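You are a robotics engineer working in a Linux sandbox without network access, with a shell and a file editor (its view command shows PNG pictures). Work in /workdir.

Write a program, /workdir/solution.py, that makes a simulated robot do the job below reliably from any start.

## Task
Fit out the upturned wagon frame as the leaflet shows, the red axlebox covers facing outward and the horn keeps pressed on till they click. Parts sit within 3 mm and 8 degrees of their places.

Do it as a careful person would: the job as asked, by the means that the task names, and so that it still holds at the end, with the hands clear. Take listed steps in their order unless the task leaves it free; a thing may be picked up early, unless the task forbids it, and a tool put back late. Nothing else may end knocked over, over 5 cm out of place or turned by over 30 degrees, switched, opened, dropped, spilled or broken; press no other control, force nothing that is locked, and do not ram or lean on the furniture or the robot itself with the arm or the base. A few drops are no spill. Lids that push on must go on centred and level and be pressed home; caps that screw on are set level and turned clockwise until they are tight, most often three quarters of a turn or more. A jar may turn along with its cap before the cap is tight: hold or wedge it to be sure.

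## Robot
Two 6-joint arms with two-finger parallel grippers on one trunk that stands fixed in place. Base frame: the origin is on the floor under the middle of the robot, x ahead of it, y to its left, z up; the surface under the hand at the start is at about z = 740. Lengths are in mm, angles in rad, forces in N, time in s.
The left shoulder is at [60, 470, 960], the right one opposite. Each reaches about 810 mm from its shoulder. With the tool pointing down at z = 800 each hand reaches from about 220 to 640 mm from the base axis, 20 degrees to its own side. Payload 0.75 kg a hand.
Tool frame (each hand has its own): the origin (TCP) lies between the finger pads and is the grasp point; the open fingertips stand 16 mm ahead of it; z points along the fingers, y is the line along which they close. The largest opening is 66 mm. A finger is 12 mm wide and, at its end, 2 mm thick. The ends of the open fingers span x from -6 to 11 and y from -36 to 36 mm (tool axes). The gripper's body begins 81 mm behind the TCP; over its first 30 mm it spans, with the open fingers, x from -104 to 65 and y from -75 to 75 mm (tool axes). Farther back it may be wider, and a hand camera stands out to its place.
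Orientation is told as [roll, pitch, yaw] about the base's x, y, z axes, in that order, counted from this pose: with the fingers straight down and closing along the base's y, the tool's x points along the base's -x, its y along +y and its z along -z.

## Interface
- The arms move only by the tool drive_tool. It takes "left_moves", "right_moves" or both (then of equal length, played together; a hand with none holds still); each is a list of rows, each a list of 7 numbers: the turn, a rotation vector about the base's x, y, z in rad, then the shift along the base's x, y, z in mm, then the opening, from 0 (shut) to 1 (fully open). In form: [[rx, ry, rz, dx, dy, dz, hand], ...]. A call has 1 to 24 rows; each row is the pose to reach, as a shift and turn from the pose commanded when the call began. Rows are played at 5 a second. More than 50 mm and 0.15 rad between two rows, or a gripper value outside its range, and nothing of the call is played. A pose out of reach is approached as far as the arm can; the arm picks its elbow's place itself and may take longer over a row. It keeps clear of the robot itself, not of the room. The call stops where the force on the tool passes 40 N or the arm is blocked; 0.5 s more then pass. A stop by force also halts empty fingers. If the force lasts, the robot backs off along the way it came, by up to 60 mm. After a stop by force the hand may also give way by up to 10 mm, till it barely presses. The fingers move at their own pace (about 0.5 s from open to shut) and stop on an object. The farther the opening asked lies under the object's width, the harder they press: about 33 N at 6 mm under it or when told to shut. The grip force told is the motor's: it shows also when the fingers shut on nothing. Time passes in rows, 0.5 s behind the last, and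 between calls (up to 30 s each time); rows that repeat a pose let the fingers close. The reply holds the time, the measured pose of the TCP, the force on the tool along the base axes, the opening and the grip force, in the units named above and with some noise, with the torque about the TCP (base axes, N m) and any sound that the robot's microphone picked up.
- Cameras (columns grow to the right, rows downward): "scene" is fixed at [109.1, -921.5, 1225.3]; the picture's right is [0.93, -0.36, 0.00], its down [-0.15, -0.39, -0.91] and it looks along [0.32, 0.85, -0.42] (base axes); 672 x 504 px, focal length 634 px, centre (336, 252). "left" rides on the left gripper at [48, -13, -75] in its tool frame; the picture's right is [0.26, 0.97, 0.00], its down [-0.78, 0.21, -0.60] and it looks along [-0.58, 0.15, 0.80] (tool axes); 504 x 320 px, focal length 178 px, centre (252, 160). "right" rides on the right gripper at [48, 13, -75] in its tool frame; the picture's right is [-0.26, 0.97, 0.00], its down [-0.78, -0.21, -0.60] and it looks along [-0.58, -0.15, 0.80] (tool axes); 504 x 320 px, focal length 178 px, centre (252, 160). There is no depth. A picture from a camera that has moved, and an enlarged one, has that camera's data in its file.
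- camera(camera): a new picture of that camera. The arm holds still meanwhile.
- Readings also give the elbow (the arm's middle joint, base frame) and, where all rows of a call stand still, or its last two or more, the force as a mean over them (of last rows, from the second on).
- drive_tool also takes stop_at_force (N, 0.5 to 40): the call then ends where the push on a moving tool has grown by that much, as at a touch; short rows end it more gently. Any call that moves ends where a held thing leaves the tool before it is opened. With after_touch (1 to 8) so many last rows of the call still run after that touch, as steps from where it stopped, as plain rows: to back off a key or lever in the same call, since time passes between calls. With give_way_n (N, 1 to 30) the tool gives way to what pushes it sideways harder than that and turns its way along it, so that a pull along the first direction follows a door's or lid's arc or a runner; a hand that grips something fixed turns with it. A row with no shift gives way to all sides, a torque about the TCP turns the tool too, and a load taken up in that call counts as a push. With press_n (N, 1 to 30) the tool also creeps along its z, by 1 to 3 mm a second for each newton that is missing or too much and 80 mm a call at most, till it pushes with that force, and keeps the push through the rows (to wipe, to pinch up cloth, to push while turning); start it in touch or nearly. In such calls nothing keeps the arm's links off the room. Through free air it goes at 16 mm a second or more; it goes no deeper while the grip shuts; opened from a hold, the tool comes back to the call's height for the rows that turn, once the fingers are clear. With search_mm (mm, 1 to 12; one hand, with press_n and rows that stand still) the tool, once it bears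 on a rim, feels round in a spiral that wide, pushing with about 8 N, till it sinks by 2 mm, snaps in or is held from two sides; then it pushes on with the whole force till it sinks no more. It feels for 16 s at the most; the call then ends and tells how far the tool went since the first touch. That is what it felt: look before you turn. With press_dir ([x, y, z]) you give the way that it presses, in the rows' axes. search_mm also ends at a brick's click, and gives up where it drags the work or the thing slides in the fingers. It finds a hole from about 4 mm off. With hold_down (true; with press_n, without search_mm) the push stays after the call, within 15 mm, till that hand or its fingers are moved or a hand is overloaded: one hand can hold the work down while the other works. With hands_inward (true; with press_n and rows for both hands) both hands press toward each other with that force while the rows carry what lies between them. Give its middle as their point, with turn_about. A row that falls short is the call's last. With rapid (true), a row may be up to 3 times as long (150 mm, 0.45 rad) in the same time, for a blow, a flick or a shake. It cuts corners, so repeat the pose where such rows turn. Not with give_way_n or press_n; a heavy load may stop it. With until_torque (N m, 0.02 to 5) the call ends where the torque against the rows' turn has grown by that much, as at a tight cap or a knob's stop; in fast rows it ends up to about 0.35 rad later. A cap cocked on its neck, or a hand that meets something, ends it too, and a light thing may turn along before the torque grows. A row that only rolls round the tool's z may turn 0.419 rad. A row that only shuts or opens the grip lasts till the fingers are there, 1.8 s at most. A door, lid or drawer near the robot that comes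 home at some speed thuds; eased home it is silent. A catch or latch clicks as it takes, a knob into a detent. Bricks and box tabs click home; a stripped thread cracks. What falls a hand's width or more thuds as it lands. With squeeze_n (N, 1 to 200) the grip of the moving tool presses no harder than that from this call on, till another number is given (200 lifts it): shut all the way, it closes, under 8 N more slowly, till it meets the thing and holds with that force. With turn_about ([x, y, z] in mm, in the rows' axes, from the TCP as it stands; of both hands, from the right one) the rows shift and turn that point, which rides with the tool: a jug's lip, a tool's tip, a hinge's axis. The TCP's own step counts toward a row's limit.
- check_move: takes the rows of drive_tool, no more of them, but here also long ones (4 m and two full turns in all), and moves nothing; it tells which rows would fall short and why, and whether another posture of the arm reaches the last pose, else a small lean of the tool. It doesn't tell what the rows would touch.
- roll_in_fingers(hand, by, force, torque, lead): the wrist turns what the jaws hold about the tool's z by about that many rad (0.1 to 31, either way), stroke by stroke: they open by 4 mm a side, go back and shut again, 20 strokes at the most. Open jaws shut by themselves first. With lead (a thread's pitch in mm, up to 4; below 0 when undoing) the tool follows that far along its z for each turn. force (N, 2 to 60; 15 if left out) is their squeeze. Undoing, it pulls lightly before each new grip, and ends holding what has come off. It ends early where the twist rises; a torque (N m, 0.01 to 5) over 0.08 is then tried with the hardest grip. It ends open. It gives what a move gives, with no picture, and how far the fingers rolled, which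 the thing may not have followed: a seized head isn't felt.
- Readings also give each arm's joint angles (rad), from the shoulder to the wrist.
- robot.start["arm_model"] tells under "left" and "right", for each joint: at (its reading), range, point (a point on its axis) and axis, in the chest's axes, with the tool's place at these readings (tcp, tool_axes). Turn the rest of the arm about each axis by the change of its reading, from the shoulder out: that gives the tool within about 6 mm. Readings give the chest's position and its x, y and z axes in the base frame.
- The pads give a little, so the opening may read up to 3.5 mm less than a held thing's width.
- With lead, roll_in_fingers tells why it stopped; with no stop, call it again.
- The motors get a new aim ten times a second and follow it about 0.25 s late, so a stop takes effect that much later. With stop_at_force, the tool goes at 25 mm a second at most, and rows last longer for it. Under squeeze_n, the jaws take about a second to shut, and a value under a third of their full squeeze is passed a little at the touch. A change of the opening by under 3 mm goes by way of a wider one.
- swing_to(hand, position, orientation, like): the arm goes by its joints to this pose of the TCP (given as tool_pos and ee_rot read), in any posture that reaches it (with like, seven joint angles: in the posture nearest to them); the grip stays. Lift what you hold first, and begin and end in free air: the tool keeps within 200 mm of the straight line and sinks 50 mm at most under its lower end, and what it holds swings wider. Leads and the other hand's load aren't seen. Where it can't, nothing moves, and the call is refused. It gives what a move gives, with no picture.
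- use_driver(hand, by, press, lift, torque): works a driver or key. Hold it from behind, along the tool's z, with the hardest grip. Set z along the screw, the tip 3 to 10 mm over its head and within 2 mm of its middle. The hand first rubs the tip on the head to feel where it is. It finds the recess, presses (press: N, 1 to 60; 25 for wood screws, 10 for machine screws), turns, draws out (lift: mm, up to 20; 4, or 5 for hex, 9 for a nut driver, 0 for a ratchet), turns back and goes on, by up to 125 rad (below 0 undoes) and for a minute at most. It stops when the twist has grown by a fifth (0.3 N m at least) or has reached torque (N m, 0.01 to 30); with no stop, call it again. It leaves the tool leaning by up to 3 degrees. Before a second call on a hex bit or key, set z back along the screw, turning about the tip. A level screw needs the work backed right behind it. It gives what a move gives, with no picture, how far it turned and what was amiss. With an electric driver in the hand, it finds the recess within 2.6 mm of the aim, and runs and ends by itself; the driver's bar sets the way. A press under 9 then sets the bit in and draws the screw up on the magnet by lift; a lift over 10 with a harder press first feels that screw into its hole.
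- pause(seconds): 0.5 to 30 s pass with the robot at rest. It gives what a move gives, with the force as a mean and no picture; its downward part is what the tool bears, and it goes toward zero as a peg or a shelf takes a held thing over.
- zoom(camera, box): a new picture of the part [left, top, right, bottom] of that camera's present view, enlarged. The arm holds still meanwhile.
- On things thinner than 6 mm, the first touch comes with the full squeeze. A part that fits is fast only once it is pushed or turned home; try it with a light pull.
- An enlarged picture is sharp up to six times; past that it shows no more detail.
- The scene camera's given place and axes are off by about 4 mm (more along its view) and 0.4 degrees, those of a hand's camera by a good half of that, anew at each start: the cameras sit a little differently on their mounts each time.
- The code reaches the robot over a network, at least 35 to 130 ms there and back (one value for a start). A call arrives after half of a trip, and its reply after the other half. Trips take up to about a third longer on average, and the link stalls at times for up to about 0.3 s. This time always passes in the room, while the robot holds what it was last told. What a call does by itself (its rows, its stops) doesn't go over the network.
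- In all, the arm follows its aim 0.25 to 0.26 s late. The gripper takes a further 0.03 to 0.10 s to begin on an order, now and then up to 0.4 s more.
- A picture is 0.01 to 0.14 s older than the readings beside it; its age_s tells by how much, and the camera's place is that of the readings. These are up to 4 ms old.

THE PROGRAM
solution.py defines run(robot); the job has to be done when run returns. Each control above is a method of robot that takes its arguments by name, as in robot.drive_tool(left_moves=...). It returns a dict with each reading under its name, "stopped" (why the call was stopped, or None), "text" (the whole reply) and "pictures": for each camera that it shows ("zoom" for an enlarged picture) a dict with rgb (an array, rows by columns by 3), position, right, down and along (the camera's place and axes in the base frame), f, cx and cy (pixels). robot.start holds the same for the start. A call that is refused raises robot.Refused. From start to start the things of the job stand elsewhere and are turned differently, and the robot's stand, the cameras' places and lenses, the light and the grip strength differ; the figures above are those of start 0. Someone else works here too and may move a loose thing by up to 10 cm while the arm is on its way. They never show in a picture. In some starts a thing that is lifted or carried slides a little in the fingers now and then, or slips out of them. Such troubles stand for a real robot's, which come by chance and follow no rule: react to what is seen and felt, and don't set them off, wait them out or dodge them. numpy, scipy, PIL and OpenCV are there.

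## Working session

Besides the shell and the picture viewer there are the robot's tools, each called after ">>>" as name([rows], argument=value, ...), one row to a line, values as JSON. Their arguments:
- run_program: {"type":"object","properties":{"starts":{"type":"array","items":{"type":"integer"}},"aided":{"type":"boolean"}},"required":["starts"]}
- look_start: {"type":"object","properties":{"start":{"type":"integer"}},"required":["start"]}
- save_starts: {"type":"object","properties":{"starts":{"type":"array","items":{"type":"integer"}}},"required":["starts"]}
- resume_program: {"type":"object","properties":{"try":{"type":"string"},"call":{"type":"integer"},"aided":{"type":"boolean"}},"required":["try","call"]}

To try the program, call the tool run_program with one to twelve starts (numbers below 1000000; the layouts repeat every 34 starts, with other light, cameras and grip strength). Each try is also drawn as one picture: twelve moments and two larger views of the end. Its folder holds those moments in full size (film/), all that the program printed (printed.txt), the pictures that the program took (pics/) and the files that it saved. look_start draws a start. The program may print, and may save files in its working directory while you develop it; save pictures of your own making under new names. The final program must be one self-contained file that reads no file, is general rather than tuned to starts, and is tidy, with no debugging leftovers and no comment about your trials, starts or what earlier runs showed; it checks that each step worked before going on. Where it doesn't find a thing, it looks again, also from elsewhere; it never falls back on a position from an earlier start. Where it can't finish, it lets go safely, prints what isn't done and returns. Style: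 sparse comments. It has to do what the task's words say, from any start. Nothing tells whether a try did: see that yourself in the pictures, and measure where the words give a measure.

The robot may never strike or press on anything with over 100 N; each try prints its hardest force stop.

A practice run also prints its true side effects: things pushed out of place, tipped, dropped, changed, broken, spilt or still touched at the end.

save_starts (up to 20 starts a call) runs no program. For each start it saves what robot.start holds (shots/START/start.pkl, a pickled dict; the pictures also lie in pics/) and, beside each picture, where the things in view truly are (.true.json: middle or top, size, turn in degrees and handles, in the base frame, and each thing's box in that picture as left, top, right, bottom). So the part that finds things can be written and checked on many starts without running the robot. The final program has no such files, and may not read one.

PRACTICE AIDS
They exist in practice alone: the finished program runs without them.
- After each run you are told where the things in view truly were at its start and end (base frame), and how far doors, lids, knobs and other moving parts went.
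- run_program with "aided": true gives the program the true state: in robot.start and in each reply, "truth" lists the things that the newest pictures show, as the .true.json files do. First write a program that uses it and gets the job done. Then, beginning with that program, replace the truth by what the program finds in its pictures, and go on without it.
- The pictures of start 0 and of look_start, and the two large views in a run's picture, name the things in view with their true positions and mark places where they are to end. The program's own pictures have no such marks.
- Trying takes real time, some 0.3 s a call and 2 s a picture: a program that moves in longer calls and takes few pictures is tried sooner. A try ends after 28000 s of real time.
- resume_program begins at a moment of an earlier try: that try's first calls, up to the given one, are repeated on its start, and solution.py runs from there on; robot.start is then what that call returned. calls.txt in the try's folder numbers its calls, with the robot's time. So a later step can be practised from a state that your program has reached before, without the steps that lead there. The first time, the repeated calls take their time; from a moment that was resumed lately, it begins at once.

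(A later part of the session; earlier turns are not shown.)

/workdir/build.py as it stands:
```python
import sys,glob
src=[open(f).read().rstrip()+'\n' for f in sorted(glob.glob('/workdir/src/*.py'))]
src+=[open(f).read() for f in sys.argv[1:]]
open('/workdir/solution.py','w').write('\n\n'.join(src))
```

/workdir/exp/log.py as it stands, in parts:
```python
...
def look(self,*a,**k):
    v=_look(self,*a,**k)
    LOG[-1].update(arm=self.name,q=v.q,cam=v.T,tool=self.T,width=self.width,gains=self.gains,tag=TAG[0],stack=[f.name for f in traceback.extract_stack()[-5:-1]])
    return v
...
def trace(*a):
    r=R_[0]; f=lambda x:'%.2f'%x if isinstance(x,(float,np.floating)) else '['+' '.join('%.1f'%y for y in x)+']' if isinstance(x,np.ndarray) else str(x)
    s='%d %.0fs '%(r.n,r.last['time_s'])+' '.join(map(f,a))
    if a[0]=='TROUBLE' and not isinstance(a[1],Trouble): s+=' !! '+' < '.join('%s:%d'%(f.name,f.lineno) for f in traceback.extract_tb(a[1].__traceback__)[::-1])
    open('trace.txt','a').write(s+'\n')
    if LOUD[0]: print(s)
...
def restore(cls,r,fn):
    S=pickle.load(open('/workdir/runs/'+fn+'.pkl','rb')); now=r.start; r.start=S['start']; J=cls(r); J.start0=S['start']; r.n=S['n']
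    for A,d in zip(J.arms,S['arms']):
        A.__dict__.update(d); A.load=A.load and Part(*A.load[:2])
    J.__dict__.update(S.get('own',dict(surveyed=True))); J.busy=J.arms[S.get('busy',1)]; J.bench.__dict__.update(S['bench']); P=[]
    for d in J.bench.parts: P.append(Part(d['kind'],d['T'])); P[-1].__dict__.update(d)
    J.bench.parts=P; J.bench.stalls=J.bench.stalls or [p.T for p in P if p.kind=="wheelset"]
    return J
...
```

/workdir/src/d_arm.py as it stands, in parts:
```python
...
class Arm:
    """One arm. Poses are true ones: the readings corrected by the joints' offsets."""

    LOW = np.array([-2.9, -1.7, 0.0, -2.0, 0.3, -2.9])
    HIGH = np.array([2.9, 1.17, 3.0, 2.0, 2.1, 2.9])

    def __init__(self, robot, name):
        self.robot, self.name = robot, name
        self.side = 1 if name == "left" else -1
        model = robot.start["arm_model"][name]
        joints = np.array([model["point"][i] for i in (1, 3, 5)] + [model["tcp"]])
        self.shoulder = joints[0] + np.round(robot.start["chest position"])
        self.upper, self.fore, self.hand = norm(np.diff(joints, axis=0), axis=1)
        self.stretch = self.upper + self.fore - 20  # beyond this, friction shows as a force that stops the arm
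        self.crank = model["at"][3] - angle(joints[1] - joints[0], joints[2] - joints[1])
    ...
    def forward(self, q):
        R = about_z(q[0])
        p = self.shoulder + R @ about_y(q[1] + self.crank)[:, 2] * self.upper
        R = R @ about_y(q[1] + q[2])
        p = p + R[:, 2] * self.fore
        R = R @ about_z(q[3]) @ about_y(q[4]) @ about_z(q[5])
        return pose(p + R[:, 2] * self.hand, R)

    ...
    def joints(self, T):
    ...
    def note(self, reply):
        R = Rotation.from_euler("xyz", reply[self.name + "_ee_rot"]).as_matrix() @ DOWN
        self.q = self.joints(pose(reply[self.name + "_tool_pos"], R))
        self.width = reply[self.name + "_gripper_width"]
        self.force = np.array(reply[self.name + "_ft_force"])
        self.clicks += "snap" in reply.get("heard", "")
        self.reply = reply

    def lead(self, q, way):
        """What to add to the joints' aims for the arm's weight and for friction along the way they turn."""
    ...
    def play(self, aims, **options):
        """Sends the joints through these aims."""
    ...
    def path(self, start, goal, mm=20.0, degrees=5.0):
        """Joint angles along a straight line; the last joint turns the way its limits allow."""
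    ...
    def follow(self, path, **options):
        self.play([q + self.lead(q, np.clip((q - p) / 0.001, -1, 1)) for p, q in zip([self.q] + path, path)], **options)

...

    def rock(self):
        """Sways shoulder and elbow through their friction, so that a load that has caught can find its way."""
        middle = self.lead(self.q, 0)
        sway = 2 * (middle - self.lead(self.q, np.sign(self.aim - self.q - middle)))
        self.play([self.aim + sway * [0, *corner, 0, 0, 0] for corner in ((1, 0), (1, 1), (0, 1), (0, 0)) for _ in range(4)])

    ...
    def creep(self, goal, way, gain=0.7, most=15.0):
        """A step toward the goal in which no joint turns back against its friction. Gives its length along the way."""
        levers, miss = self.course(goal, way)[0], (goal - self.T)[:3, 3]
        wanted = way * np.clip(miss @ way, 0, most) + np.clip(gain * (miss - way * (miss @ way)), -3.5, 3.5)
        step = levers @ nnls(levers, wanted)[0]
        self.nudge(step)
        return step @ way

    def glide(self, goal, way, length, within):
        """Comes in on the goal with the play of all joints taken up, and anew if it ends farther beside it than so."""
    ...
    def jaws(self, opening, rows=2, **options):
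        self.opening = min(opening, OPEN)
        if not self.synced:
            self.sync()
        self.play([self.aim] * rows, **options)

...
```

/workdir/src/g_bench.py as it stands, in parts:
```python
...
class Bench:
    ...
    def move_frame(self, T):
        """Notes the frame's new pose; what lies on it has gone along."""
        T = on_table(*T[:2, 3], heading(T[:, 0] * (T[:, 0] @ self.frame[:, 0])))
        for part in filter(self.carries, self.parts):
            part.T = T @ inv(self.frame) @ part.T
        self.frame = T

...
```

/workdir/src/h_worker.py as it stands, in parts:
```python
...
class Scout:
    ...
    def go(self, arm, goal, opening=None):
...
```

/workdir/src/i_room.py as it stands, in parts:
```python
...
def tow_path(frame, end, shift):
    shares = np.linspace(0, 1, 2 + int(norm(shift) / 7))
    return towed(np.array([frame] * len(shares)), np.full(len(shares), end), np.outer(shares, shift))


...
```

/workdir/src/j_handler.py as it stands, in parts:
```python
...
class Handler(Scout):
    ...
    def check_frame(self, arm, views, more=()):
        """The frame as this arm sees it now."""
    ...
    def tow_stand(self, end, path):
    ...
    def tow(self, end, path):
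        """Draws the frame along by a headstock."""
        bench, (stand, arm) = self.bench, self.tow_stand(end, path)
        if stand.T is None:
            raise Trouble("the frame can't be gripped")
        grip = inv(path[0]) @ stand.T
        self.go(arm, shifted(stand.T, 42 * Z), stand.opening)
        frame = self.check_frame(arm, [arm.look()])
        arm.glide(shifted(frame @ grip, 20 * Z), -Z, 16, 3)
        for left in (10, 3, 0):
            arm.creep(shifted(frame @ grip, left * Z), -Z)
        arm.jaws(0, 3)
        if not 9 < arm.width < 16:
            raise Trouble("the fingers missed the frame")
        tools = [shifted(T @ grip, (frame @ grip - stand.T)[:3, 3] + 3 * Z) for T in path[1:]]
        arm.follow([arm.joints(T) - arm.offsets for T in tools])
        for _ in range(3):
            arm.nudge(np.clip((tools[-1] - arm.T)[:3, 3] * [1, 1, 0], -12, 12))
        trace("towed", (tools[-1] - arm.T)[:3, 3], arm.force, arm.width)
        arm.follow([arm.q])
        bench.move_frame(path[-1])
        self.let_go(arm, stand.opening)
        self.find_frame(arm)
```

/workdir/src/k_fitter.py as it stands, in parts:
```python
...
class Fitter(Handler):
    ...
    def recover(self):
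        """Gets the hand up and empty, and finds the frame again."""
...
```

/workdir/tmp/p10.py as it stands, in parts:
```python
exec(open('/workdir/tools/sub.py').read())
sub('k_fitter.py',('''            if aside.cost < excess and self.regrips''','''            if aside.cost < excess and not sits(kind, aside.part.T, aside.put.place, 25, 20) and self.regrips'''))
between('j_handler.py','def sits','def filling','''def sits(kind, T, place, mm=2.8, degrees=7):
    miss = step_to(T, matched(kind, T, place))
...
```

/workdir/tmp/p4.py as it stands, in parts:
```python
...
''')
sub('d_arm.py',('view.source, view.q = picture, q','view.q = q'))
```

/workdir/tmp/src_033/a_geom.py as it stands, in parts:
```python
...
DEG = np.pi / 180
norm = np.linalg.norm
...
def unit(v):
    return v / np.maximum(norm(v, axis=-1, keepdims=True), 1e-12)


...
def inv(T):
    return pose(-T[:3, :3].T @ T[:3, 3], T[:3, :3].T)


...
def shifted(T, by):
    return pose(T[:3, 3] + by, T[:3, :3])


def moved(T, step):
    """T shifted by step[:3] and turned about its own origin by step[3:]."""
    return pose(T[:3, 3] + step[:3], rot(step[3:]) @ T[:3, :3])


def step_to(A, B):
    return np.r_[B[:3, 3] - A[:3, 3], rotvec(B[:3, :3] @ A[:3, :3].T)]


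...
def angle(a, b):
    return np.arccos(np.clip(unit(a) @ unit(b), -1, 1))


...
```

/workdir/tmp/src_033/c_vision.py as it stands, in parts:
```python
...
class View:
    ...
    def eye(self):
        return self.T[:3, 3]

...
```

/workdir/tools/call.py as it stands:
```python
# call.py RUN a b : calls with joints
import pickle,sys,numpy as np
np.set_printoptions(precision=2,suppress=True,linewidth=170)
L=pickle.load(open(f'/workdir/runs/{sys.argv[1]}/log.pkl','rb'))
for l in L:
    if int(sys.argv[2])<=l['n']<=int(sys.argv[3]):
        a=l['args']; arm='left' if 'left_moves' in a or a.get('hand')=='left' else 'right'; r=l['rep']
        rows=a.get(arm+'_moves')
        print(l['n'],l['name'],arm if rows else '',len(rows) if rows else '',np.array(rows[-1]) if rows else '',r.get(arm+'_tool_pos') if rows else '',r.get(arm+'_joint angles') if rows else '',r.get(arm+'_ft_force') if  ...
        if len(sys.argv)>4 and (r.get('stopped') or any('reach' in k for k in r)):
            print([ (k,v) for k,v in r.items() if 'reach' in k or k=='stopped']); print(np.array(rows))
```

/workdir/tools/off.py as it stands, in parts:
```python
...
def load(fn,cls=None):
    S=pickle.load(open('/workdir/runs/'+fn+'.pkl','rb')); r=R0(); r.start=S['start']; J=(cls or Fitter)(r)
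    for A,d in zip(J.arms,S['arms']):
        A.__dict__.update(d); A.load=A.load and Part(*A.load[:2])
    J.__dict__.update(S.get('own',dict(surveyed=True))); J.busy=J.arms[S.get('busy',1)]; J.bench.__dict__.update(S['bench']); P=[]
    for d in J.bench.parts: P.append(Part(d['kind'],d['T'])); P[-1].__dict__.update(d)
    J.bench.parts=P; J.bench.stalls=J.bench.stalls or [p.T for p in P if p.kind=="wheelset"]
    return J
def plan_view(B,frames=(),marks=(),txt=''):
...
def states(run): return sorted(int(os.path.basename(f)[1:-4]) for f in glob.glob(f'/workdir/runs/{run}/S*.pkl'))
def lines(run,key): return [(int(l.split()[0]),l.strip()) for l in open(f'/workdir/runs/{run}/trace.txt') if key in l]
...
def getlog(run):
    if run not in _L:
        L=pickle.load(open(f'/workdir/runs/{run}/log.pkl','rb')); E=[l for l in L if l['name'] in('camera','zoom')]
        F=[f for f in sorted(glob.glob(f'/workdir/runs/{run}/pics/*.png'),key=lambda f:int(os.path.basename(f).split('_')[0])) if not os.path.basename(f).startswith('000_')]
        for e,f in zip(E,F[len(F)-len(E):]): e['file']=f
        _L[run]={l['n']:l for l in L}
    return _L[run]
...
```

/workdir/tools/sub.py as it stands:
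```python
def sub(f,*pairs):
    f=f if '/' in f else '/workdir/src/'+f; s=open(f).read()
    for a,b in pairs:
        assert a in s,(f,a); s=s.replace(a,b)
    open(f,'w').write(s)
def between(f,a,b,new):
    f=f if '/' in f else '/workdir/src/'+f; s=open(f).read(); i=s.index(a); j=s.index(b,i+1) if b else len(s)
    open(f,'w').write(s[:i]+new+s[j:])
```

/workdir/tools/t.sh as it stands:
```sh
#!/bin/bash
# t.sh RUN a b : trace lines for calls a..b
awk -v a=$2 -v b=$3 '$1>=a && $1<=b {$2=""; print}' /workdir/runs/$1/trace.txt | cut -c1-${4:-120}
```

```bash
cd /workdir && tools/t.sh 034_start22 1070 1130; python tools/call.py 034_start22 1112 1126
```

```text
1070  frame 0.85 [0.0 0.1 -0.1] [-0.0 -0.3 -0.0]
1070  verify axlebox 3 0.87 [0.1 -0.2 -0.2] [0.1 0.1 0.3]
1070  saved S1070
1070  plan wheelset 1 3.67 left [541.7 361.1 781.4] [15.9 44.4]
1075  before pick wheelset 0.83 [1.1 0.0 -0.8] -1.29
1080  glided [0.1 -0.1 -0.1] [1.6 -0.4 0.0] 445.41
1083  at pick [-1.0 -0.4 -1.2] [-0.1 0.4 -0.4]
1084  width 11.20 12 33.00
1086  in hand 0.82 [0.2 0.1 -0.1] [0.2 -0.4 -0.7]
1089  frame 0.85 [-0.6 -0.6 1.6] [0.0 0.5 -0.1]
1089  in hand 0.65 [-0.4 -0.7 1.9] [0.4 -3.0 1.0]
1094  glided [-2.2 -0.6 0.4] [1.5 0.1 1.5] 563.32
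1099  glided [-0.5 -0.8 -1.0] [2.5 0.3 1.3] 563.32
1104  glided [0.3 -0.8 0.4] [2.2 -1.6 3.0] 563.32
1106  frame 0.83 [-0.3 -0.3 2.2] [-0.1 0.5 0.1]
1106  in hand 0.68 [0.4 0.1 0.8] [-0.0 0.7 -0.2]
1106  lined up [1.2 -0.6 -20.0] [-1.1 -0.0 0.5]
1111  glided [-1.5 0.3 0.7] [1.3 0.5 2.6] 561.56
1116  glided [-2.3 -0.8 0.2] [2.8 0.4 2.1] 561.56
1121  glided [-0.3 -0.8 -1.3] [2.2 0.2 4.9] 561.56
1123  frame 0.86 [0.2 0.0 2.0] [-0.1 0.4 -0.1]
1123  in hand 0.83 [1.4 0.3 1.3] [-0.1 2.1 -0.4]
1123  lined up [1.1 -1.9 -18.6] [-2.4 -0.0 1.1]
1124  TROUBLE left arm: stopped in row 5 (left hand): the force on the tool passed its limit at 40 N (the readings are f
1124  saved S1124
1129  in hand 0.85 [-0.1 0.2 0.2] [0.2 -0.2 -0.2]
1112 drive_tool left 8 [-0.    0.   -0.    1.4  -0.39 13.46  0.  ] [393.1, -138.6, 841.3] [0.997, 0.951, 0.0, 0.97, 0.525, 0.536, 0.602] [-2.9, 2.6, 0.8] 11.2 
1113 drive_tool left 2 [ 0.   -0.   -0.   -0.38 -0.44 -6.51  0.  ] [392.3, -137.2, 831.2] [0.997, 0.965, 0.0, 0.97, 0.527, 0.534, 0.6] [-5.1, 6.8, 1.5] 11.2 
1114 drive_tool left 1 [ 0.    0.    0.   -0.76 -0.49 -0.44  0.  ] [390.5, -138.1, 829.9] [1.0, 0.967, 0.0, 0.97, 0.527, 0.531, 0.6] [-5.6, 9.2, 1.2] 11.2 
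1115 drive_tool left 1 [ 0.    0.   -0.    0.02 -0.03 -2.15  0.  ] [390.0, -138.0, 826.2] [1.0, 0.974, 0.0, 0.97, 0.527, 0.529, 0.6] [-9.4, 12.4, 0.7] 11.2 
1116 drive_tool left 1 [ 0.    0.   -0.    0.   -0.   -0.46  0.  ] [390.0, -138.1, 826.0] [1.0, 0.974, 0.0, 0.969, 0.527, 0.529, 0.6] [-8.3, 13.0, 1.5] 11.2 
1117 drive_tool left 8 [-0.    0.   -0.    1.75 -0.45  9.13  0.  ] [394.2, -140.5, 838.1] [0.997, 0.969, 0.0, 0.941, 0.51, 0.548, 0.62] [-4.0, 5.8, 0.8] 11.2 
1118 drive_tool left 1 [-0.   -0.   -0.   -0.99  0.45 -3.27  0.  ] [393.7, -140.7, 837.1] [0.997, 0.97, 0.0, 0.944, 0.518, 0.545, 0.611] [0.9, -2.0, 2.0] 11.2 
1119 drive_tool left 2 [ 0.   -0.   -0.   -0.98  0.7  -6.26  0.  ] [392.2, -139.3, 830.9] [0.998, 0.97, 0.0, 0.965, 0.536, 0.529, 0.593] [2.2, -2.8, 1.7] 11.2 
1120 drive_tool left 1 [ 0.    0.   -0.   -0.09 -0.11 -3.09  0.  ] [391.4, -139.7, 828.6] [1.0, 0.974, 0.0, 0.965, 0.539, 0.522, 0.59] [0.9, -1.1, 1.8] 11.2 
1121 drive_tool left 1 [-0.    0.    0.    0.02 -0.02 -2.81  0.  ] [391.2, -139.7, 824.5] [1.0, 0.981, 0.0, 0.967, 0.545, 0.517, 0.583] [0.5, 0.5, 1.3] 11.2 
1122 camera        
1123 zoom        
1124 drive_tool left 7 [-0.   -0.03  0.02  1.34  2.23 14.02  0.  ] [393.7, -134.1, 823.5] [1.0, 0.969, 0.0, 0.984, 0.49, 0.511, 0.625] [-3.5, 4.5, -1.4] 11.2 
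1125 pause        
1126 swing_to        
```

```bash
cd /workdir && cat tools/ps.py; cat tools/b1.py; cat > tmp/p.py <<'EOF'
exec(open('/workdir/tools/off.py').read())
ims=[]
for run,ns in (('034_start19',(0,904,1430)),('034_start23',(0,900,1458)),('034_start21',(0,1000,1900))):
    St=states(run)
    for n in ns:
        s=min(St,key=lambda s:abs(s-n)); J=load(f'{run}/S{s}'); ims.append(plan_view(J.bench,txt=f'{run} {s}'))
cv2.imwrite('tmp/a.png',np.vstack([np.hstack(ims[i:i+3]) for i in range(0,9,3)]))
EOF
OMP_NUM_THREADS=1 python tmp/p.py; for r in 17 18 19 20 21 22 23 24 40; do echo $r tows $(grep -c " tow " runs/034_start$r/trace.txt) aside $(grep -c " aside " runs/034_start$r/trace.txt) push $(grep -c "push home" runs/034_start$r/trace.txt) fetch $(grep -c " fetch " runs/034_start$r/trace.txt); done
```

```text
# ps.py KIND RUN... : compact press histories
import sys,re
kind=sys.argv[1]
for run in sys.argv[2:]:
    on=False; out=[]
    for l in open(f'/workdir/runs/{run}/trace.txt'):
        w=l.replace('[',' ').replace(']',' ').split()
        if w[2]=='plan': on=w[3]==kind; cur=None
        if w[2] in('aside','TROUBLE'): on=False
        if not on: continue
        if w[2]=='lined':
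            cur=[w[0]+':'] ; out.append(cur); lat=(w[4],w[5]) if kind=='buffer' else (w[3],w[4]); cur.append('(%s %s)'%lat)
        if w[2]=='press' and cur: cur.append('%.1f'%(abs(float(w[3])) if kind=='buffer' else float(w[5]))+('/%.0fN'%float(w[6]) if float(w[6])>2.5 else '')+('*' if 'snap' in l else ''))
        if w[2]=='rock' and cur and cur[-1]!='R': cur.append('R')
        if w[2]=='seated' and cur: cur.append('S('+' '.join(w[3:6])+')')
        if w[2]=='verify' and cur: cur.append('V'+w[5]+'('+' '.join(w[6:9])+')'); cur=None
    for c in out:
        if len(c)>2: print(run[9:],*c)
exec(open('/workdir/tools/off.py').read())
ims=[]; Part.stays=False; NOISE=float(os.environ.get('NOISE',1)); RANDOM=np.random.default_rng(int(os.environ.get('SEED',0)))
class Sim(Fitter):
    def tow(s,end,path):
        print('g%.0f'%s.tow_stand(end,path)[0].cost,end='; '); p=at(path[-1],end*119*X)
        s.bench.frame=pose(p+RANDOM.normal(size=3)*[3,3,0]*NOISE)@pose(R=about_z(RANDOM.normal()*3*DEG*NOISE))@pose(-p)@path[-1]; s.Fs.append(s.bench.frame)
    def pick(s,plan): s.bench.parts.remove(plan.part); s.kind=plan.part.kind; plan.arm.jaws=lambda *a:0
    def set_down(s,arm,st): s.bench.add(s.kind,st.place); s.M.append(st.place[:3,3])
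    def insert(s,*a): pass
    def fetch(s,p): print('FETCH',end='; '); p.T=shifted(p.T,-60*unit((p.middle-s.nearest(p.middle).shoulder)*[1,1,0])); return True
    def audit(s): s.doubt=False
    def verify(s,kind,i,arm=None): s.bench.fitted.add((kind,i))
def trace(*a):
  if a[0]=='aside' and a[3]<8: print('a',end='')
  elif a[0]=='regrasp' and a[1]<8: print('r',end='')
  elif a[0]!='plan' or a[3]>5.5: print(' '.join('%.0f'%x if isinstance(x,float) else str(x.round().astype(int)[:2]) if isinstance(x,np.ndarray) else str(x) for x in (a[1:5] if a[0]=='plan' else a)),end='; ')
def first(r):
    for n in states(r):
        B=load(f'{r}/S{n}').bench
        if not any(B.missing(k) for k in ORDER): return f'{r}/S{n}'
for fn in sys.argv[1:]:
    fn=fn if '/' in fn else first(fn)
    J=load(fn,Sim); J.attempts=[]; J.Fs=[]; J.surveyed=True; J.searches=2; J.M=[]; B0=copy.copy(J.bench); B0.parts=list(B0.parts); t=time.time()
    for _ in range(80):
        try:
            if J.undone() and J.troubles[J.stage]<5: J.searches=2; J.step()
        except Trouble as e: print('TROUBLE',e,end='; '); J.troubles[J.stage]+=1
    print('\n==',fn,'%.0fs'%(time.time()-t),'tows',J.tows,'left',len(J.undone()),flush=True)
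    ims.append(plan_view(B0,J.Fs,J.M,fn))
grid(os.environ.get('OUT','a.png'),ims,3)
17 tows 4 aside 6 push 1 fetch 0
18 tows 4 aside 3 push 1 fetch 0
19 tows 24 aside 3 push 12 fetch 0
20 tows 5 aside 4 push 1 fetch 0
21 tows 11 aside 4 push 3 fetch 0
22 tows 5 aside 3 push 2 fetch 0
23 tows 18 aside 6 push 8 fetch 0
24 tows 4 aside 2 push 2 fetch 0
40 tows 5 aside 4 push 3 fetch 2
```

View /workdir/tmp/a.png

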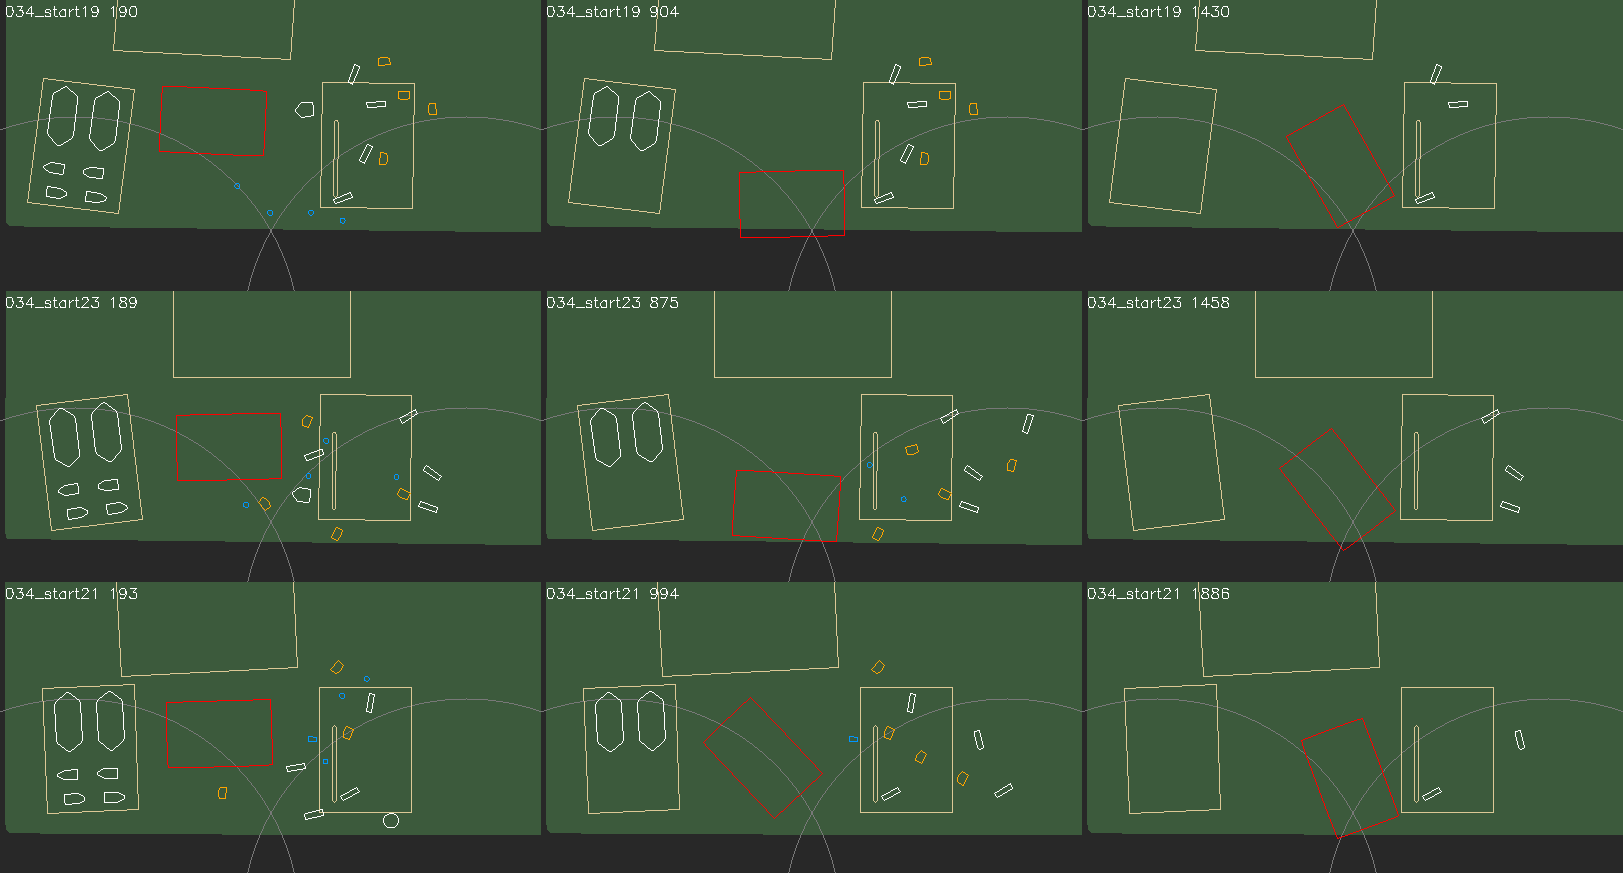

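```bash
cd /workdir && cat > tools/tows.py <<'EOF'
exec(open('/workdir/tools/off.py').read())
rows=[]
for d in sys.argv[1:]:
    run=os.path.basename(d); L=getlog(run); St=states(run)
    for n,l in lines(run,' tow '):
        w=l.split(); 
        J=load(f'{run}/S{max(s for s in St if s<=n)}'); B=J.bench
        k=n
        while k in L and not (L[k]['name']=='drive_tool' and list(L[k]['args'].values())[0][-1][6]==0): k+=1
        if k-n>25 or k+1 not in L or L[k+1]['name']!='drive_tool': continue
        e=L[k+1]; arm=list(e['args'])[0][:-6]; A=[a for a in J.arms if a.name==arm][0]; R=np.array(e['args'][arm+'_moves'])
        p=np.array(L[k]['rep'][arm+'_tool_pos']); ax=B.frame[:3,0]*np.sign((p-B.frame[:3,3])@B.frame[:3,0]); d_=unit(R[-1,3:6]*[1,1,0])
        rad=unit((p-A.shoulder)*[1,1,0]); q=L[k]['rep'][arm+'_joint angles']
        st=e['rep']['stopped']; j=k+1
        if not st and len(R)==24: j+=1
        f=np.array(L[j]['rep'][arm+'_ft_force']); went=np.array(L[j]['rep'][arm+'_tool_pos'])-p; cmd=sum(np.array(L[i]['args'][arm+'_moves'])[-1,3:6] for i in range(k+1,j+1))
        later=[L[i]['rep'].get('stopped') for i in range(j+1,j+4) if L[i]['rep'].get('stopped')]
        rows.append((len(B.fitted),'%s:%d %s fit %d askew %3.0f radial %3.0f reach %3.0f q5 %.1f len %3.0f lag %3.0f/%3.0f dz %.1f cz %.1f fz %3.0f %s'%(run[9:],k+1,arm[0],len(B.fitted),angle(ax,d_)/DEG,angle(rad,d_)/DEG,norm((p-A.shoulder)[:2]),q[5],norm(cmd),(cmd-went)@d_,np.cross(d_,cmd-went)[2],went[2],cmd[2],f[2],'STOP '+st[15:17] if st else 'blocked' if later else '')))
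for _,r in sorted(rows,key=lambda r:r[0]):
    if _>=9: print(r)
EOF
OMP_NUM_THREADS=1 python tools/tows.py runs/034_start*
```

```text
19:1135 l fit 12 askew  84 radial  50 reach 428 q5 0.6 len 195 lag  30/ 26 dz -3.7 cz 6.0 fz   4 
19:1156 l fit 12 askew  83 radial 160 reach 582 q5 0.8 len  67 lag   0/ 12 dz -0.8 cz 17.5 fz -13 
19:1177 l fit 12 askew 110 radial  41 reach 582 q5 0.4 len  94 lag  20/-18 dz -2.2 cz 7.5 fz   4 
19:1288 l fit 13 askew  73 radial  32 reach 524 q5 0.6 len  49 lag  14/ -9 dz 0.1 cz 7.4 fz   4 
20:1168 r fit 13 askew 172 radial  42 reach 432 q5 0.8 len  28 lag  24/  4 dz -0.8 cz 4.8 fz  11 
19:1704 l fit 16 askew 123 radial  38 reach 358 q5 0.8 len  85 lag  76/ -1 dz -1.0 cz 5.3 fz  -0 STOP 6 
19:1750 l fit 16 askew 134 radial  20 reach 384 q5 0.7 len 174 lag 164/ -2 dz -0.3 cz 5.5 fz  -7 STOP 4 
19:1813 l fit 16 askew 127 radial  25 reach 386 q5 0.7 len 149 lag 140/ -1 dz -0.8 cz 7.2 fz  -7 STOP 5 
19:1859 l fit 16 askew  42 radial 163 reach 378 q5 0.9 len  25 lag   0/ -0 dz 0.1 cz 10.8 fz -18 
19:1880 l fit 16 askew  80 radial  96 reach 592 q5 1.3 len 188 lag  73/ -0 dz -1.8 cz 3.6 fz   8 blocked
19:1488 l fit 17 askew  41 radial 107 reach 655 q5 0.9 len 152 lag  79/-16 dz 1.0 cz 21.9 fz  -9 
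19:1513 l fit 17 askew 130 radial 161 reach 635 q5 0.8 len 194 lag   8/ 24 dz 6.2 cz 17.6 fz -14 
19:1534 l fit 17 askew  32 radial 156 reach 443 q5 0.7 len  61 lag   4/-15 dz 0.4 cz 12.4 fz -16 
19:1555 l fit 17 askew 117 radial  84 reach 563 q5 0.9 len 148 lag  29/  5 dz 1.0 cz 6.1 fz   3 
19:1575 l fit 17 askew 151 radial  48 reach 358 q5 0.8 len 173 lag 173/ -1 dz -0.4 cz 6.5 fz   3 STOP 6 
19:2013 r fit 17 askew  80 radial  61 reach 591 q5 0.8 len 122 lag  52/-33 dz 0.3 cz 5.5 fz   6 blocked
19:2099 l fit 17 askew  12 radial 159 reach 398 q5 0.9 len  44 lag   6/ -8 dz 0.3 cz 10.3 fz -16 
19:2120 l fit 17 askew 112 radial  88 reach 581 q5 1.1 len  64 lag  33/  3 dz 0.4 cz 6.2 fz   2 blocked
19:2195 l fit 17 askew 112 radial  92 reach 588 q5 1.2 len  32 lag  32/ -0 dz 0.1 cz 4.8 fz   1 blocked
19:2247 l fit 17 askew 109 radial  89 reach 586 q5 1.2 len  36 lag  36/  0 dz 0.5 cz 6.8 fz   0 blocked
19:2300 l fit 17 askew 110 radial  90 reach 585 q5 1.2 len  35 lag  35/  0 dz 0.2 cz 6.4 fz  -2 blocked
23:1504 l fit 17 askew  79 radial 157 reach 582 q5 0.8 len 142 lag  10/-21 dz 0.9 cz 13.0 fz -15 
23:1526 r fit 17 askew 102 radial  71 reach 562 q5 1.2 len 209 lag  45/-26 dz -0.7 cz 6.2 fz   5 blocked
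23:1682 l fit 17 askew  68 radial 151 reach 438 q5 1.0 len 115 lag   5/  2 dz 0.6 cz 9.2 fz -18 
23:1702 l fit 17 askew 146 radial  43 reach 339 q5 0.7 len 164 lag 148/  3 dz -0.7 cz 6.5 fz  -9 STOP 6 
23:1795 l fit 17 askew 143 radial  40 reach 348 q5 0.7 len 154 lag 140/  2 dz -0.8 cz 6.2 fz  -5 STOP 6 
23:1844 l fit 17 askew 141 radial  38 reach 357 q5 0.7 len 156 lag 146/  1 dz -1.0 cz 7.3 fz  -6 STOP 5 
23:1894 l fit 17 askew 139 radial  42 reach 365 q5 0.7 len 128 lag 127/ -1 dz -0.8 cz 6.8 fz   1 STOP 6 
23:1943 l fit 17 askew 143 radial  33 reach 363 q5 0.7 len 135 lag 121/  2 dz -0.3 cz 6.9 fz  -6 STOP 6 
23:1992 l fit 17 askew 143 radial  29 reach 374 q5 0.7 len 132 lag 122/  1 dz -1.2 cz 6.4 fz  -4 STOP 5 
23:2042 l fit 17 askew 132 radial  42 reach 378 q5 0.8 len 138 lag 122/  1 dz -0.2 cz 6.7 fz  -8 STOP 6 
23:2091 l fit 17 askew 138 radial  27 reach 393 q5 0.7 len 130 lag 119/  0 dz -0.6 cz 7.5 fz -10 STOP 5 
23:2140 l fit 17 askew 139 radial  24 reach 401 q5 0.7 len 120 lag  11/ 11 dz -0.7 cz 7.4 fz   8 
21:1932 l fit 18 askew  57 radial 120 reach 641 q5 0.8 len 148 lag  68/-32 dz 0.4 cz 17.2 fz -10 
21:1952 l fit 18 askew 118 radial 170 reach 584 q5 0.8 len  73 lag   2/ 15 dz 0.7 cz 14.0 fz -12 
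21:1975 r fit 18 askew 107 radial  74 reach 564 q5 1.3 len 214 lag  44/-20 dz 4.0 cz 13.8 fz   6 
21:1998 l fit 18 askew 104 radial 129 reach 516 q5 0.8 len 160 lag  17/ 10 dz 1.0 cz 13.1 fz -11 
```

```bash
cd /workdir && cat > tmp/k.py <<'EOF'
exec(open('/workdir/tools/off.py').read())
for run in ('034_start19','034_start23','034_start21','034_start17'):
  L=getlog(run); J=load(f'{run}/S{states(run)[0]}')
  for A in J.arms:
    def st(r):
        A.note(r); q=A.q.copy(); T=A.forward(q)
        Jm=np.array([step_to(T,A.forward(q+1e-5*e))/1e-5 for e in np.eye(6)])
        return q,T,Jm,Jm@np.r_[r[A.name+'_ft_force'],1000*np.array(r[A.name+'_ft_torque'])]
    X_,Y_=[],[]
    for n in L:
        k=A.name+'_moves'
        if n-1 in L and k in L[n]['args'] and k in L[n-1]['args'] and not L[n]['rep']['stopped'] and not L[n-1]['rep']['stopped']:
            R=np.array(L[n]['args'][k])[-1]
            if 1<norm(R[3:6])<20 and norm(R[:3])<0.05:
                q0,T0,J0,t0=st(L[n-1]['rep']); q1,T1,J1,t1=st(L[n]['rep'])
                da=A.joints(moved(T0,np.r_[R[3:6],R[:3]]))-q0
                X_.append(da-(q1-q0)); Y_.append(t1-t0)
    X_,Y_=np.array(X_),np.array(Y_)
    out=[]
    for j in range(6):
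        m=abs(X_[:,j])>np.quantile(abs(X_[:,j]),0.93); out.append(-np.median(Y_[m,j]/X_[m,j])/1000)
    print(run,A.name,len(X_),np.round(out))
EOF
OMP_NUM_THREADS=1 python tmp/k.py; python tools/call.py 034_start19 2118 2123; python - <<'EOF'
import pickle
L=pickle.load(open('/workdir/runs/034_start19/log.pkl','rb'))
for l in L:
    if l['n'] in (1575,1750,2123): print(l['rep']['stopped'])
    if 2118<=l['n']<=2123 or 1487<=l['n']<=1492: print(l['n'],l['rep'].get('left_ft_force'),l['rep'].get('left_ft_torque'),l['rep'].get('left_tool_pos'))
EOF
```

```text
034_start19 left 526 [ 81.  -9. 259.  30.  10.   9.]
034_start19 right 448 [ 61. 139. 132.   5.  36.   1.]
034_start23 left 278 [ 56. -77. 336.  39.  30.   6.]
034_start23 right 539 [ 84. 179. 145.   3.  64.   2.]
034_start21 left 245 [ 68.   3. 284.  12.   9.   2.]
034_start21 right 536 [ 19. 167.  40.   6.  56.   3.]
034_start17 left 153 [  48. -155.  196.   29.   17.    6.]
034_start17 right 430 [ 39. 226. 112.  17.  58.   3.]
2118 drive_tool left 1 [-0.   -0.    0.   -0.05  0.07 -3.4   0.52] [474.5, 62.7, 773.2] [0.948, 0.995, 0.0, 1.016, -0.588, 1.108, -1.578] [1.8, -2.7, 2.8] 33.8 
2119 drive_tool left 3 [0. 0. 0. 0. 0. 0. 0.] [474.6, 62.4, 772.9] [0.948, 0.995, 0.0, 1.016, -0.59, 1.107, -1.576] [1.5, -1.5, 4.8] 11.8 
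2120 drive_tool left 9 [-0.02 -0.01  0.23 46.18 44.57  6.19  0.  ] [499.3, 81.8, 773.3] [0.89, 1.052, 0.0, 0.892, -0.552, 1.204, -1.546] [-13.9, 9.7, 1.8] 11.8 
2121 drive_tool left 5 [ 0. -0. -0. 12. 12.  0.  0.] [499.3, 81.8, 773.1] [0.89, 1.049, 0.0, 0.899, -0.552, 1.197, -1.546] [0.8, -16.5, 5.3] 11.8 
2122 drive_tool left 5 [-0. -0.  0. 12. 12.  0.  0.] [499.5, 81.5, 773.0] [0.888, 1.049, 0.0, 0.897, -0.548, 1.196, -1.555] [-14.8, -5.7, 7.8] 11.8 
2123 drive_tool left 5 [ 0.  0. -0. 12. 12.  0.  0.] [499.9, 82.8, 773.0] [0.885, 1.047, 0.0, 0.901, -0.538, 1.194, -1.567] [-7.7, 10.6, 0.7] 11.8 
1487 [-4.7, 2.6, 5.6] [-0.08, -0.23, 0.05] [587.8, 82.2, 764.3]
1488 [6.2, -18.0, -9.3] [0.26, -0.46, 0.08] [595.7, 154.5, 765.3]
1489 [-26.6, 3.1, -3.7] [0.16, -0.39, 0.3] [621.2, 201.7, 765.7]
1490 [-32.9, 3.2, -0.5] [0.27, -0.42, 0.26] [627.3, 201.2, 765.9]
1491 [-33.6, 0.5, -0.8] [0.3, -0.29, 0.29] [629.2, 201.2, 765.9]
1492 [4.5, -2.6, -1.4] [0.06, -0.42, 0.2] [629.4, 202.2, 765.4]
stopped in row 6 (left hand): the force on the tool passed its limit at 40 N (the readings are from after the stop); the commanded pose is now the measured one
stopped in row 4 (left hand): the force on the tool passed its limit at 40 N (the readings are from after the stop); the commanded pose is now the measured one
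2118 [1.8, -2.7, 2.8] [0.14, 0.17, 0.14] [474.5, 62.7, 773.2]
2119 [1.5, -1.5, 4.8] [-0.01, 0.29, 0.08] [474.6, 62.4, 772.9]
2120 [-13.9, 9.7, 1.8] [-0.29, -0.14, -0.56] [499.3, 81.8, 773.3]
2121 [0.8, -16.5, 5.3] [0.16, 0.23, -0.04] [499.3, 81.8, 773.1]
2122 [-14.8, -5.7, 7.8] [0.28, -0.09, 0.05] [499.5, 81.5, 773.0]
stopped in row 5 (left hand): the arm was blocked; the commanded pose is now the measured one
2123 [-7.7, 10.6, 0.7] [-0.32, -0.13, -0.22] [499.9, 82.8, 773.0]
```

```bash
cd /workdir && cat > exp/e19.py <<'EOF'
STIFF=np.array([9e4,2.65e5,2.27e5,2e4,3.7e4,1e4])
def give(A,q,F):
    p=A.forward(q)[:3,3]; return np.array([(A.forward(q+1e-4*e)[:3,3]-p)@F/1e-4 for e in np.eye(6)])/STIFF
def main(r):
    J=restore(Fitter,r,'034_start23/S1782'); A=J.arms[0]; B=J.bench
    end=1; path=tow_path(B.frame,end,np.array([8.5,-153,0])); stand,arm=J.tow_stand(end,path); print(arm.name)
    grip = inv(path[0]) @ stand.T
    J.go(arm, shifted(stand.T, 42 * Z), stand.opening)
    frame = J.check_frame(arm, [arm.look()])
    arm.glide(shifted(frame @ grip, 20 * Z), -Z, 16, 3)
    for left in (10, 3, 0): arm.creep(shifted(frame @ grip, left * Z), -Z)
    arm.jaws(0, 3); T0=arm.T; q0=arm.q.copy()
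    for U in range(0,30,2):
        arm.play([q0+arm.lead(q0,0)+give(arm,q0,U*Z)]*4); print(U,step_to(T0,arm.T)[:3],arm.force)
        if (arm.T-T0)[2,3]>4: break
    for U in range(U,-1,-2):
        arm.play([q0+arm.lead(q0,0)+give(arm,q0,U*Z)]*4); print(U,step_to(T0,arm.T)[:3],arm.force)
EOF
ls runs/034_start23/S178*; python build.py exp/log.py exp/e19.py
```

```text
runs/034_start23/S1782.pkl
```

>>> resume_program(try="034_start23", call=1782, aided=true)

```text
start 23: the program ran to its end; ended at 2280 s after 42 calls; force stops 1, the hardest at 40 N; side effects: wg base is still touched; picture: runs/035_start23/film.png
truly, at the start (base frame, mm): wagon frame middle [502.0, 102.0, 774.0], turned -89.0 degrees; axle spring middle [519.0, -131.0, 759.0], turned 85.0 degrees; axlebox middle [297.0, -159.0, 750.0], turned -26.0 degrees; buffer middle [341.0, 466.0, 762.0], turned 7.0 degrees; axle spring middle [435.0, -89.0, 749.0], turned 51.0 degrees; axlebox middle [393.0, -317.0, 760.0], turned -116.0 degrees; buffer middle [353.0, 371.0, 762.0], turned 7.0 degrees; axle spring middle [364.0, 60.0, 749.0], turned -58.0 degrees; axlebox middle [565.0, -85.0, 750.0], turned 160.0 degrees; buffer middle [397.0, 487.0, 762.0], turned -173.0 degrees; axle spring middle [433.0, -300.0, 759.0], turned 148.0 degrees; axlebox middle [367.0, 15.0, 750.0], turned 43.0 degrees; buffer middle [409.0, 393.0, 762.0], turned -173.0 degrees; wheelset middle [523.0, 496.0, 781.0], turned -83.0 degrees; wheelset middle [536.0, 397.0, 781.0], turned -83.0 degrees; brake cylinder middle [390.0, -71.0, 757.0], turned 154.0 degrees
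truly, at the end (base frame, mm): wagon frame middle [387.0, 133.0, 774.0], turned -49.0 degrees; axlebox middle [379.0, 41.0, 790.0], turned -49.0 degrees; buffer middle [266.0, 207.0, 759.0], turned 61.0 degrees; axlebox middle [396.0, 226.0, 790.0], turned 129.0 degrees; buffer middle [333.0, 265.0, 759.0], turned -160.0 degrees; axlebox middle [481.0, 128.0, 790.0], turned 131.0 degrees; buffer middle [442.0, 2.0, 759.0], turned -160.0 degrees; axlebox middle [294.0, 140.0, 790.0], turned -49.0 degrees; buffer middle [508.0, 60.0, 759.0], turned 61.0 degrees; wheelset middle [345.0, 184.0, 792.0], turned 130.0 degrees; wheelset middle [431.0, 84.0, 792.0], turned -49.0 degrees; brake cylinder middle [388.0, 134.0, 767.0], turned 115.0 degrees; horn keep middle [480.0, 127.0, 807.0], turned 131.0 degrees; horn keep middle [580.0, -328.0, 756.0], turned -57.0 degrees; horn keep middle [380.0, 41.0, 807.0], turned 131.0 degrees; horn keep middle [362.0, -377.0, 746.0], turned -108.0 degrees
left
0 [-0.1 -0.  -0. ] [ 2.7 -3.2 -3.5]
2 [-0.12 -0.   -0.  ] [-2.2  1.9 -6.4]
4 [-0.09 -0.   -0.  ] [ 0.8 -0.7 -6.8]
6 [-0.09 -0.   -0.  ] [-1.   0.7 -8. ]
8 [-0.19 -0.    0.1 ] [ -3.5   2.6 -11.1]
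10 [-0.18 -0.11  0.1 ] [ -0.4   0.3 -13. ]
12 [-0.18 -0.11  0.2 ] [ -1.9   2.5 -14.1]
14 [-0.19 -0.11  0.3 ] [  0.2   0.2 -14.2]
16 [-0.17 -0.21  0.4 ] [ -0.7   1.6 -14.7]
18 [-0.17 -0.21  0.5 ] [  2.   -1.2 -15.9]
20 [-0.28 -0.62  0.8 ] [  0.6   0.4 -18.1]
22 [-0.41 -0.45  1.28] [ -1.4   2.6 -18.9]
24 [-0.39 -0.54  1.49] [  2.6  -1.3 -18.6]
26 [-0.12 -0.97  1.99] [  1.2   0.6 -21.5]
28 [-0.93 -2.04  2.42] [  3.8  -3.1 -19.8]
28 [-0.93 -2.14  2.62] [  3.1  -1.9 -19.1]
26 [-0.92 -2.24  2.83] [  3.9  -3.4 -20.3]
24 [-0.97 -2.25  2.92] [  2.   -2.  -17.1]
22 [-0.95 -2.24  2.93] [  2.6  -3.3 -16.4]
20 [-0.95 -2.34  2.93] [  0.3   0.  -14.5]
18 [-1.04 -2.33  2.83] [  3.   -1.2 -13.1]
16 [-1.05 -2.23  2.73] [  0.2  -1.2 -14.1]
14 [-0.96 -2.23  2.63] [  1.7  -3.2 -11.8]
12 [-0.99 -2.24  2.53] [ -5.2   3.2 -11.8]
10 [-0.99 -2.14  2.53] [ -0.4   1.5 -10.5]
8 [-0.86 -2.    1.64] [  1.2  -3.1 -11.3]
6 [-0.86 -1.8   1.54] [-0.2 -1.9 -9.8]
4 [-0.85 -1.78  1.14] [ 1.4 -3.7 -8.9]
2 [-0.88 -1.59  0.73] [ 0.2 -1.4 -8.2]
0 [-0.75 -1.67  0.54] [ 2.8 -3.3 -2.8]
cpu 2 rss 120
```

```bash
cd /workdir && cat > tmp/ed.py <<'EOF'
exec(open('/workdir/tools/sub.py').read())
sub('d_arm.py',('''    HIGH = np.array([2.9, 1.17, 3.0, 2.0, 2.1, 2.9])
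''','''    HIGH = np.array([2.9, 1.17, 3.0, 2.0, 2.1, 2.9])
    STIFFNESS = np.array([90, 220, 190, 25, 50, 10]) * 1e3  # N mm / rad
'''),('''    def rock(self):''','''    def haul(self, tools, bear):
        """Drags something heavy along these poses, bearing so many newtons of it. The joints' aims lead by what
        the pull bends them; else a push would wedge the hand onto the table."""
        pull, path = bear * Z, [self.joints(T) - self.offsets for T in tools + tools[-1:] * 7]
        for i in range(0, len(path), 3):
            levers = np.array([(self.forward(self.q + 1e-4 * e) - self.forward(self.q))[:3, 3] for e in np.eye(6)]) * 1e4
            gives = levers / self.STIFFNESS[:, None]
            lag = (tools[min(i, len(tools) - 1)] - self.T)[:2, 3]
            pull[:2] += 0.7 * np.linalg.solve((levers.T @ gives)[:2, :2], lag)
            pull[:2] *= min(1, 28 / norm(pull[:2]))
            self.play([q + self.lead(q, np.clip((q - self.q) / 0.005, -1, 1)) + gives @ pull for q in path[i:i + 3]])
            trace("haul", pull, (tools[min(i + 2, len(tools) - 1)] - self.T)[:3, 3], self.force)
        self.follow([self.q] * 2)

    def rock(self):'''))
between('j_handler.py','        tools = [shifted(T @ grip, (frame','        bench.move_frame(path[-1])','''        weight = 14 + sum(3.6 if kind == "wheelset" else 0.5 for kind, _ in bench.fitted)  # N
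        arm.haul([shifted(T @ grip, (frame @ grip - stand.T)[:3, 3]) for T in path[1:]], 0.38 * weight)
''')
EOF
python tmp/ed.py; cat > exp/e19.py <<'EOF'
def main(r):
    J=restore(Fitter,r,'034_start23/S1782'); B=J.bench
    for end,sh in ((1,(8,-150)),(1,(-8,150)),(-1,(60,60)),(-1,(-60,-60)),(1,(8,-150)),(-1,(30,-50))):
        path=tow_path(B.frame,end,np.array([*sh,0.]))
        try: J.tow(end,path)
        except Trouble as e: print(e); J.recover()
        print(J.busy.name,sh,step_to(path[-1],B.frame)[:2],step_to(path[-1],B.frame)[5]/DEG)
EOF
python build.py exp/log.py exp/e19.py
```

```text
(no output)
```

>>> resume_program(try="034_start23", call=1782, aided=true)

```text
start 23: the program ran to its end; ended at 2341 s after 93 calls; force stops 0; side effects: none; picture: runs/036_start23/film.png
truly, at the start (base frame, mm): wagon frame middle [502.0, 102.0, 774.0], turned -89.0 degrees; axle spring middle [519.0, -131.0, 759.0], turned 85.0 degrees; axlebox middle [297.0, -159.0, 750.0], turned -26.0 degrees; buffer middle [341.0, 466.0, 762.0], turned 7.0 degrees; axle spring middle [435.0, -89.0, 749.0], turned 51.0 degrees; axlebox middle [393.0, -317.0, 760.0], turned -116.0 degrees; buffer middle [353.0, 371.0, 762.0], turned 7.0 degrees; axle spring middle [364.0, 60.0, 749.0], turned -58.0 degrees; axlebox middle [565.0, -85.0, 750.0], turned 160.0 degrees; buffer middle [397.0, 487.0, 762.0], turned -173.0 degrees; axle spring middle [433.0, -300.0, 759.0], turned 148.0 degrees; axlebox middle [367.0, 15.0, 750.0], turned 43.0 degrees; buffer middle [409.0, 393.0, 762.0], turned -173.0 degrees; wheelset middle [523.0, 496.0, 781.0], turned -83.0 degrees; wheelset middle [536.0, 397.0, 781.0], turned -83.0 degrees; brake cylinder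 middle [390.0, -71.0, 757.0], turned 154.0 degrees
truly, at the end (base frame, mm): wagon frame middle [432.0, 35.0, 774.0], turned -20.0 degrees; axlebox middle [471.0, -50.0, 790.0], turned -20.0 degrees; buffer middle [290.0, 39.0, 759.0], turned 91.0 degrees; axlebox middle [394.0, 120.0, 790.0], turned 159.0 degrees; buffer middle [320.0, 122.0, 759.0], turned -130.0 degrees; axlebox middle [516.0, 76.0, 790.0], turned 160.0 degrees; buffer middle [545.0, -52.0, 759.0], turned -131.0 degrees; axlebox middle [348.0, -6.0, 790.0], turned -20.0 degrees; buffer middle [575.0, 30.0, 759.0], turned 91.0 degrees; wheelset middle [371.0, 58.0, 792.0], turned 160.0 degrees; wheelset middle [494.0, 13.0, 792.0], turned -19.0 degrees; brake cylinder middle [433.0, 35.0, 767.0], turned 144.0 degrees; horn keep middle [516.0, 75.0, 807.0], turned 160.0 degrees; horn keep middle [580.0, -328.0, 756.0], turned -57.0 degrees; horn keep middle [471.0, -49.0, 807.0], turned 160.0 degrees; horn keep middle [362.0, -377.0, 746.0], turned -108.0 degrees
left (8, -150) [4.22 3.92] 3.149198883255036
left (-8, 150) [-1.76  5.18] 0.02892741737488103
the frame can't be gripped
left (60, 60) [-37.   -31.05] -17.819821658355814
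the frame can't be gripped
left (-60, -60) [29.52 39.92] 17.55369758884025
left (8, -150) [4.28 3.17] 3.38766151053465
the frame can't be gripped
left (30, -50) [-36.37  36.72] 7.2807119350789
cpu 4 rss 159
```

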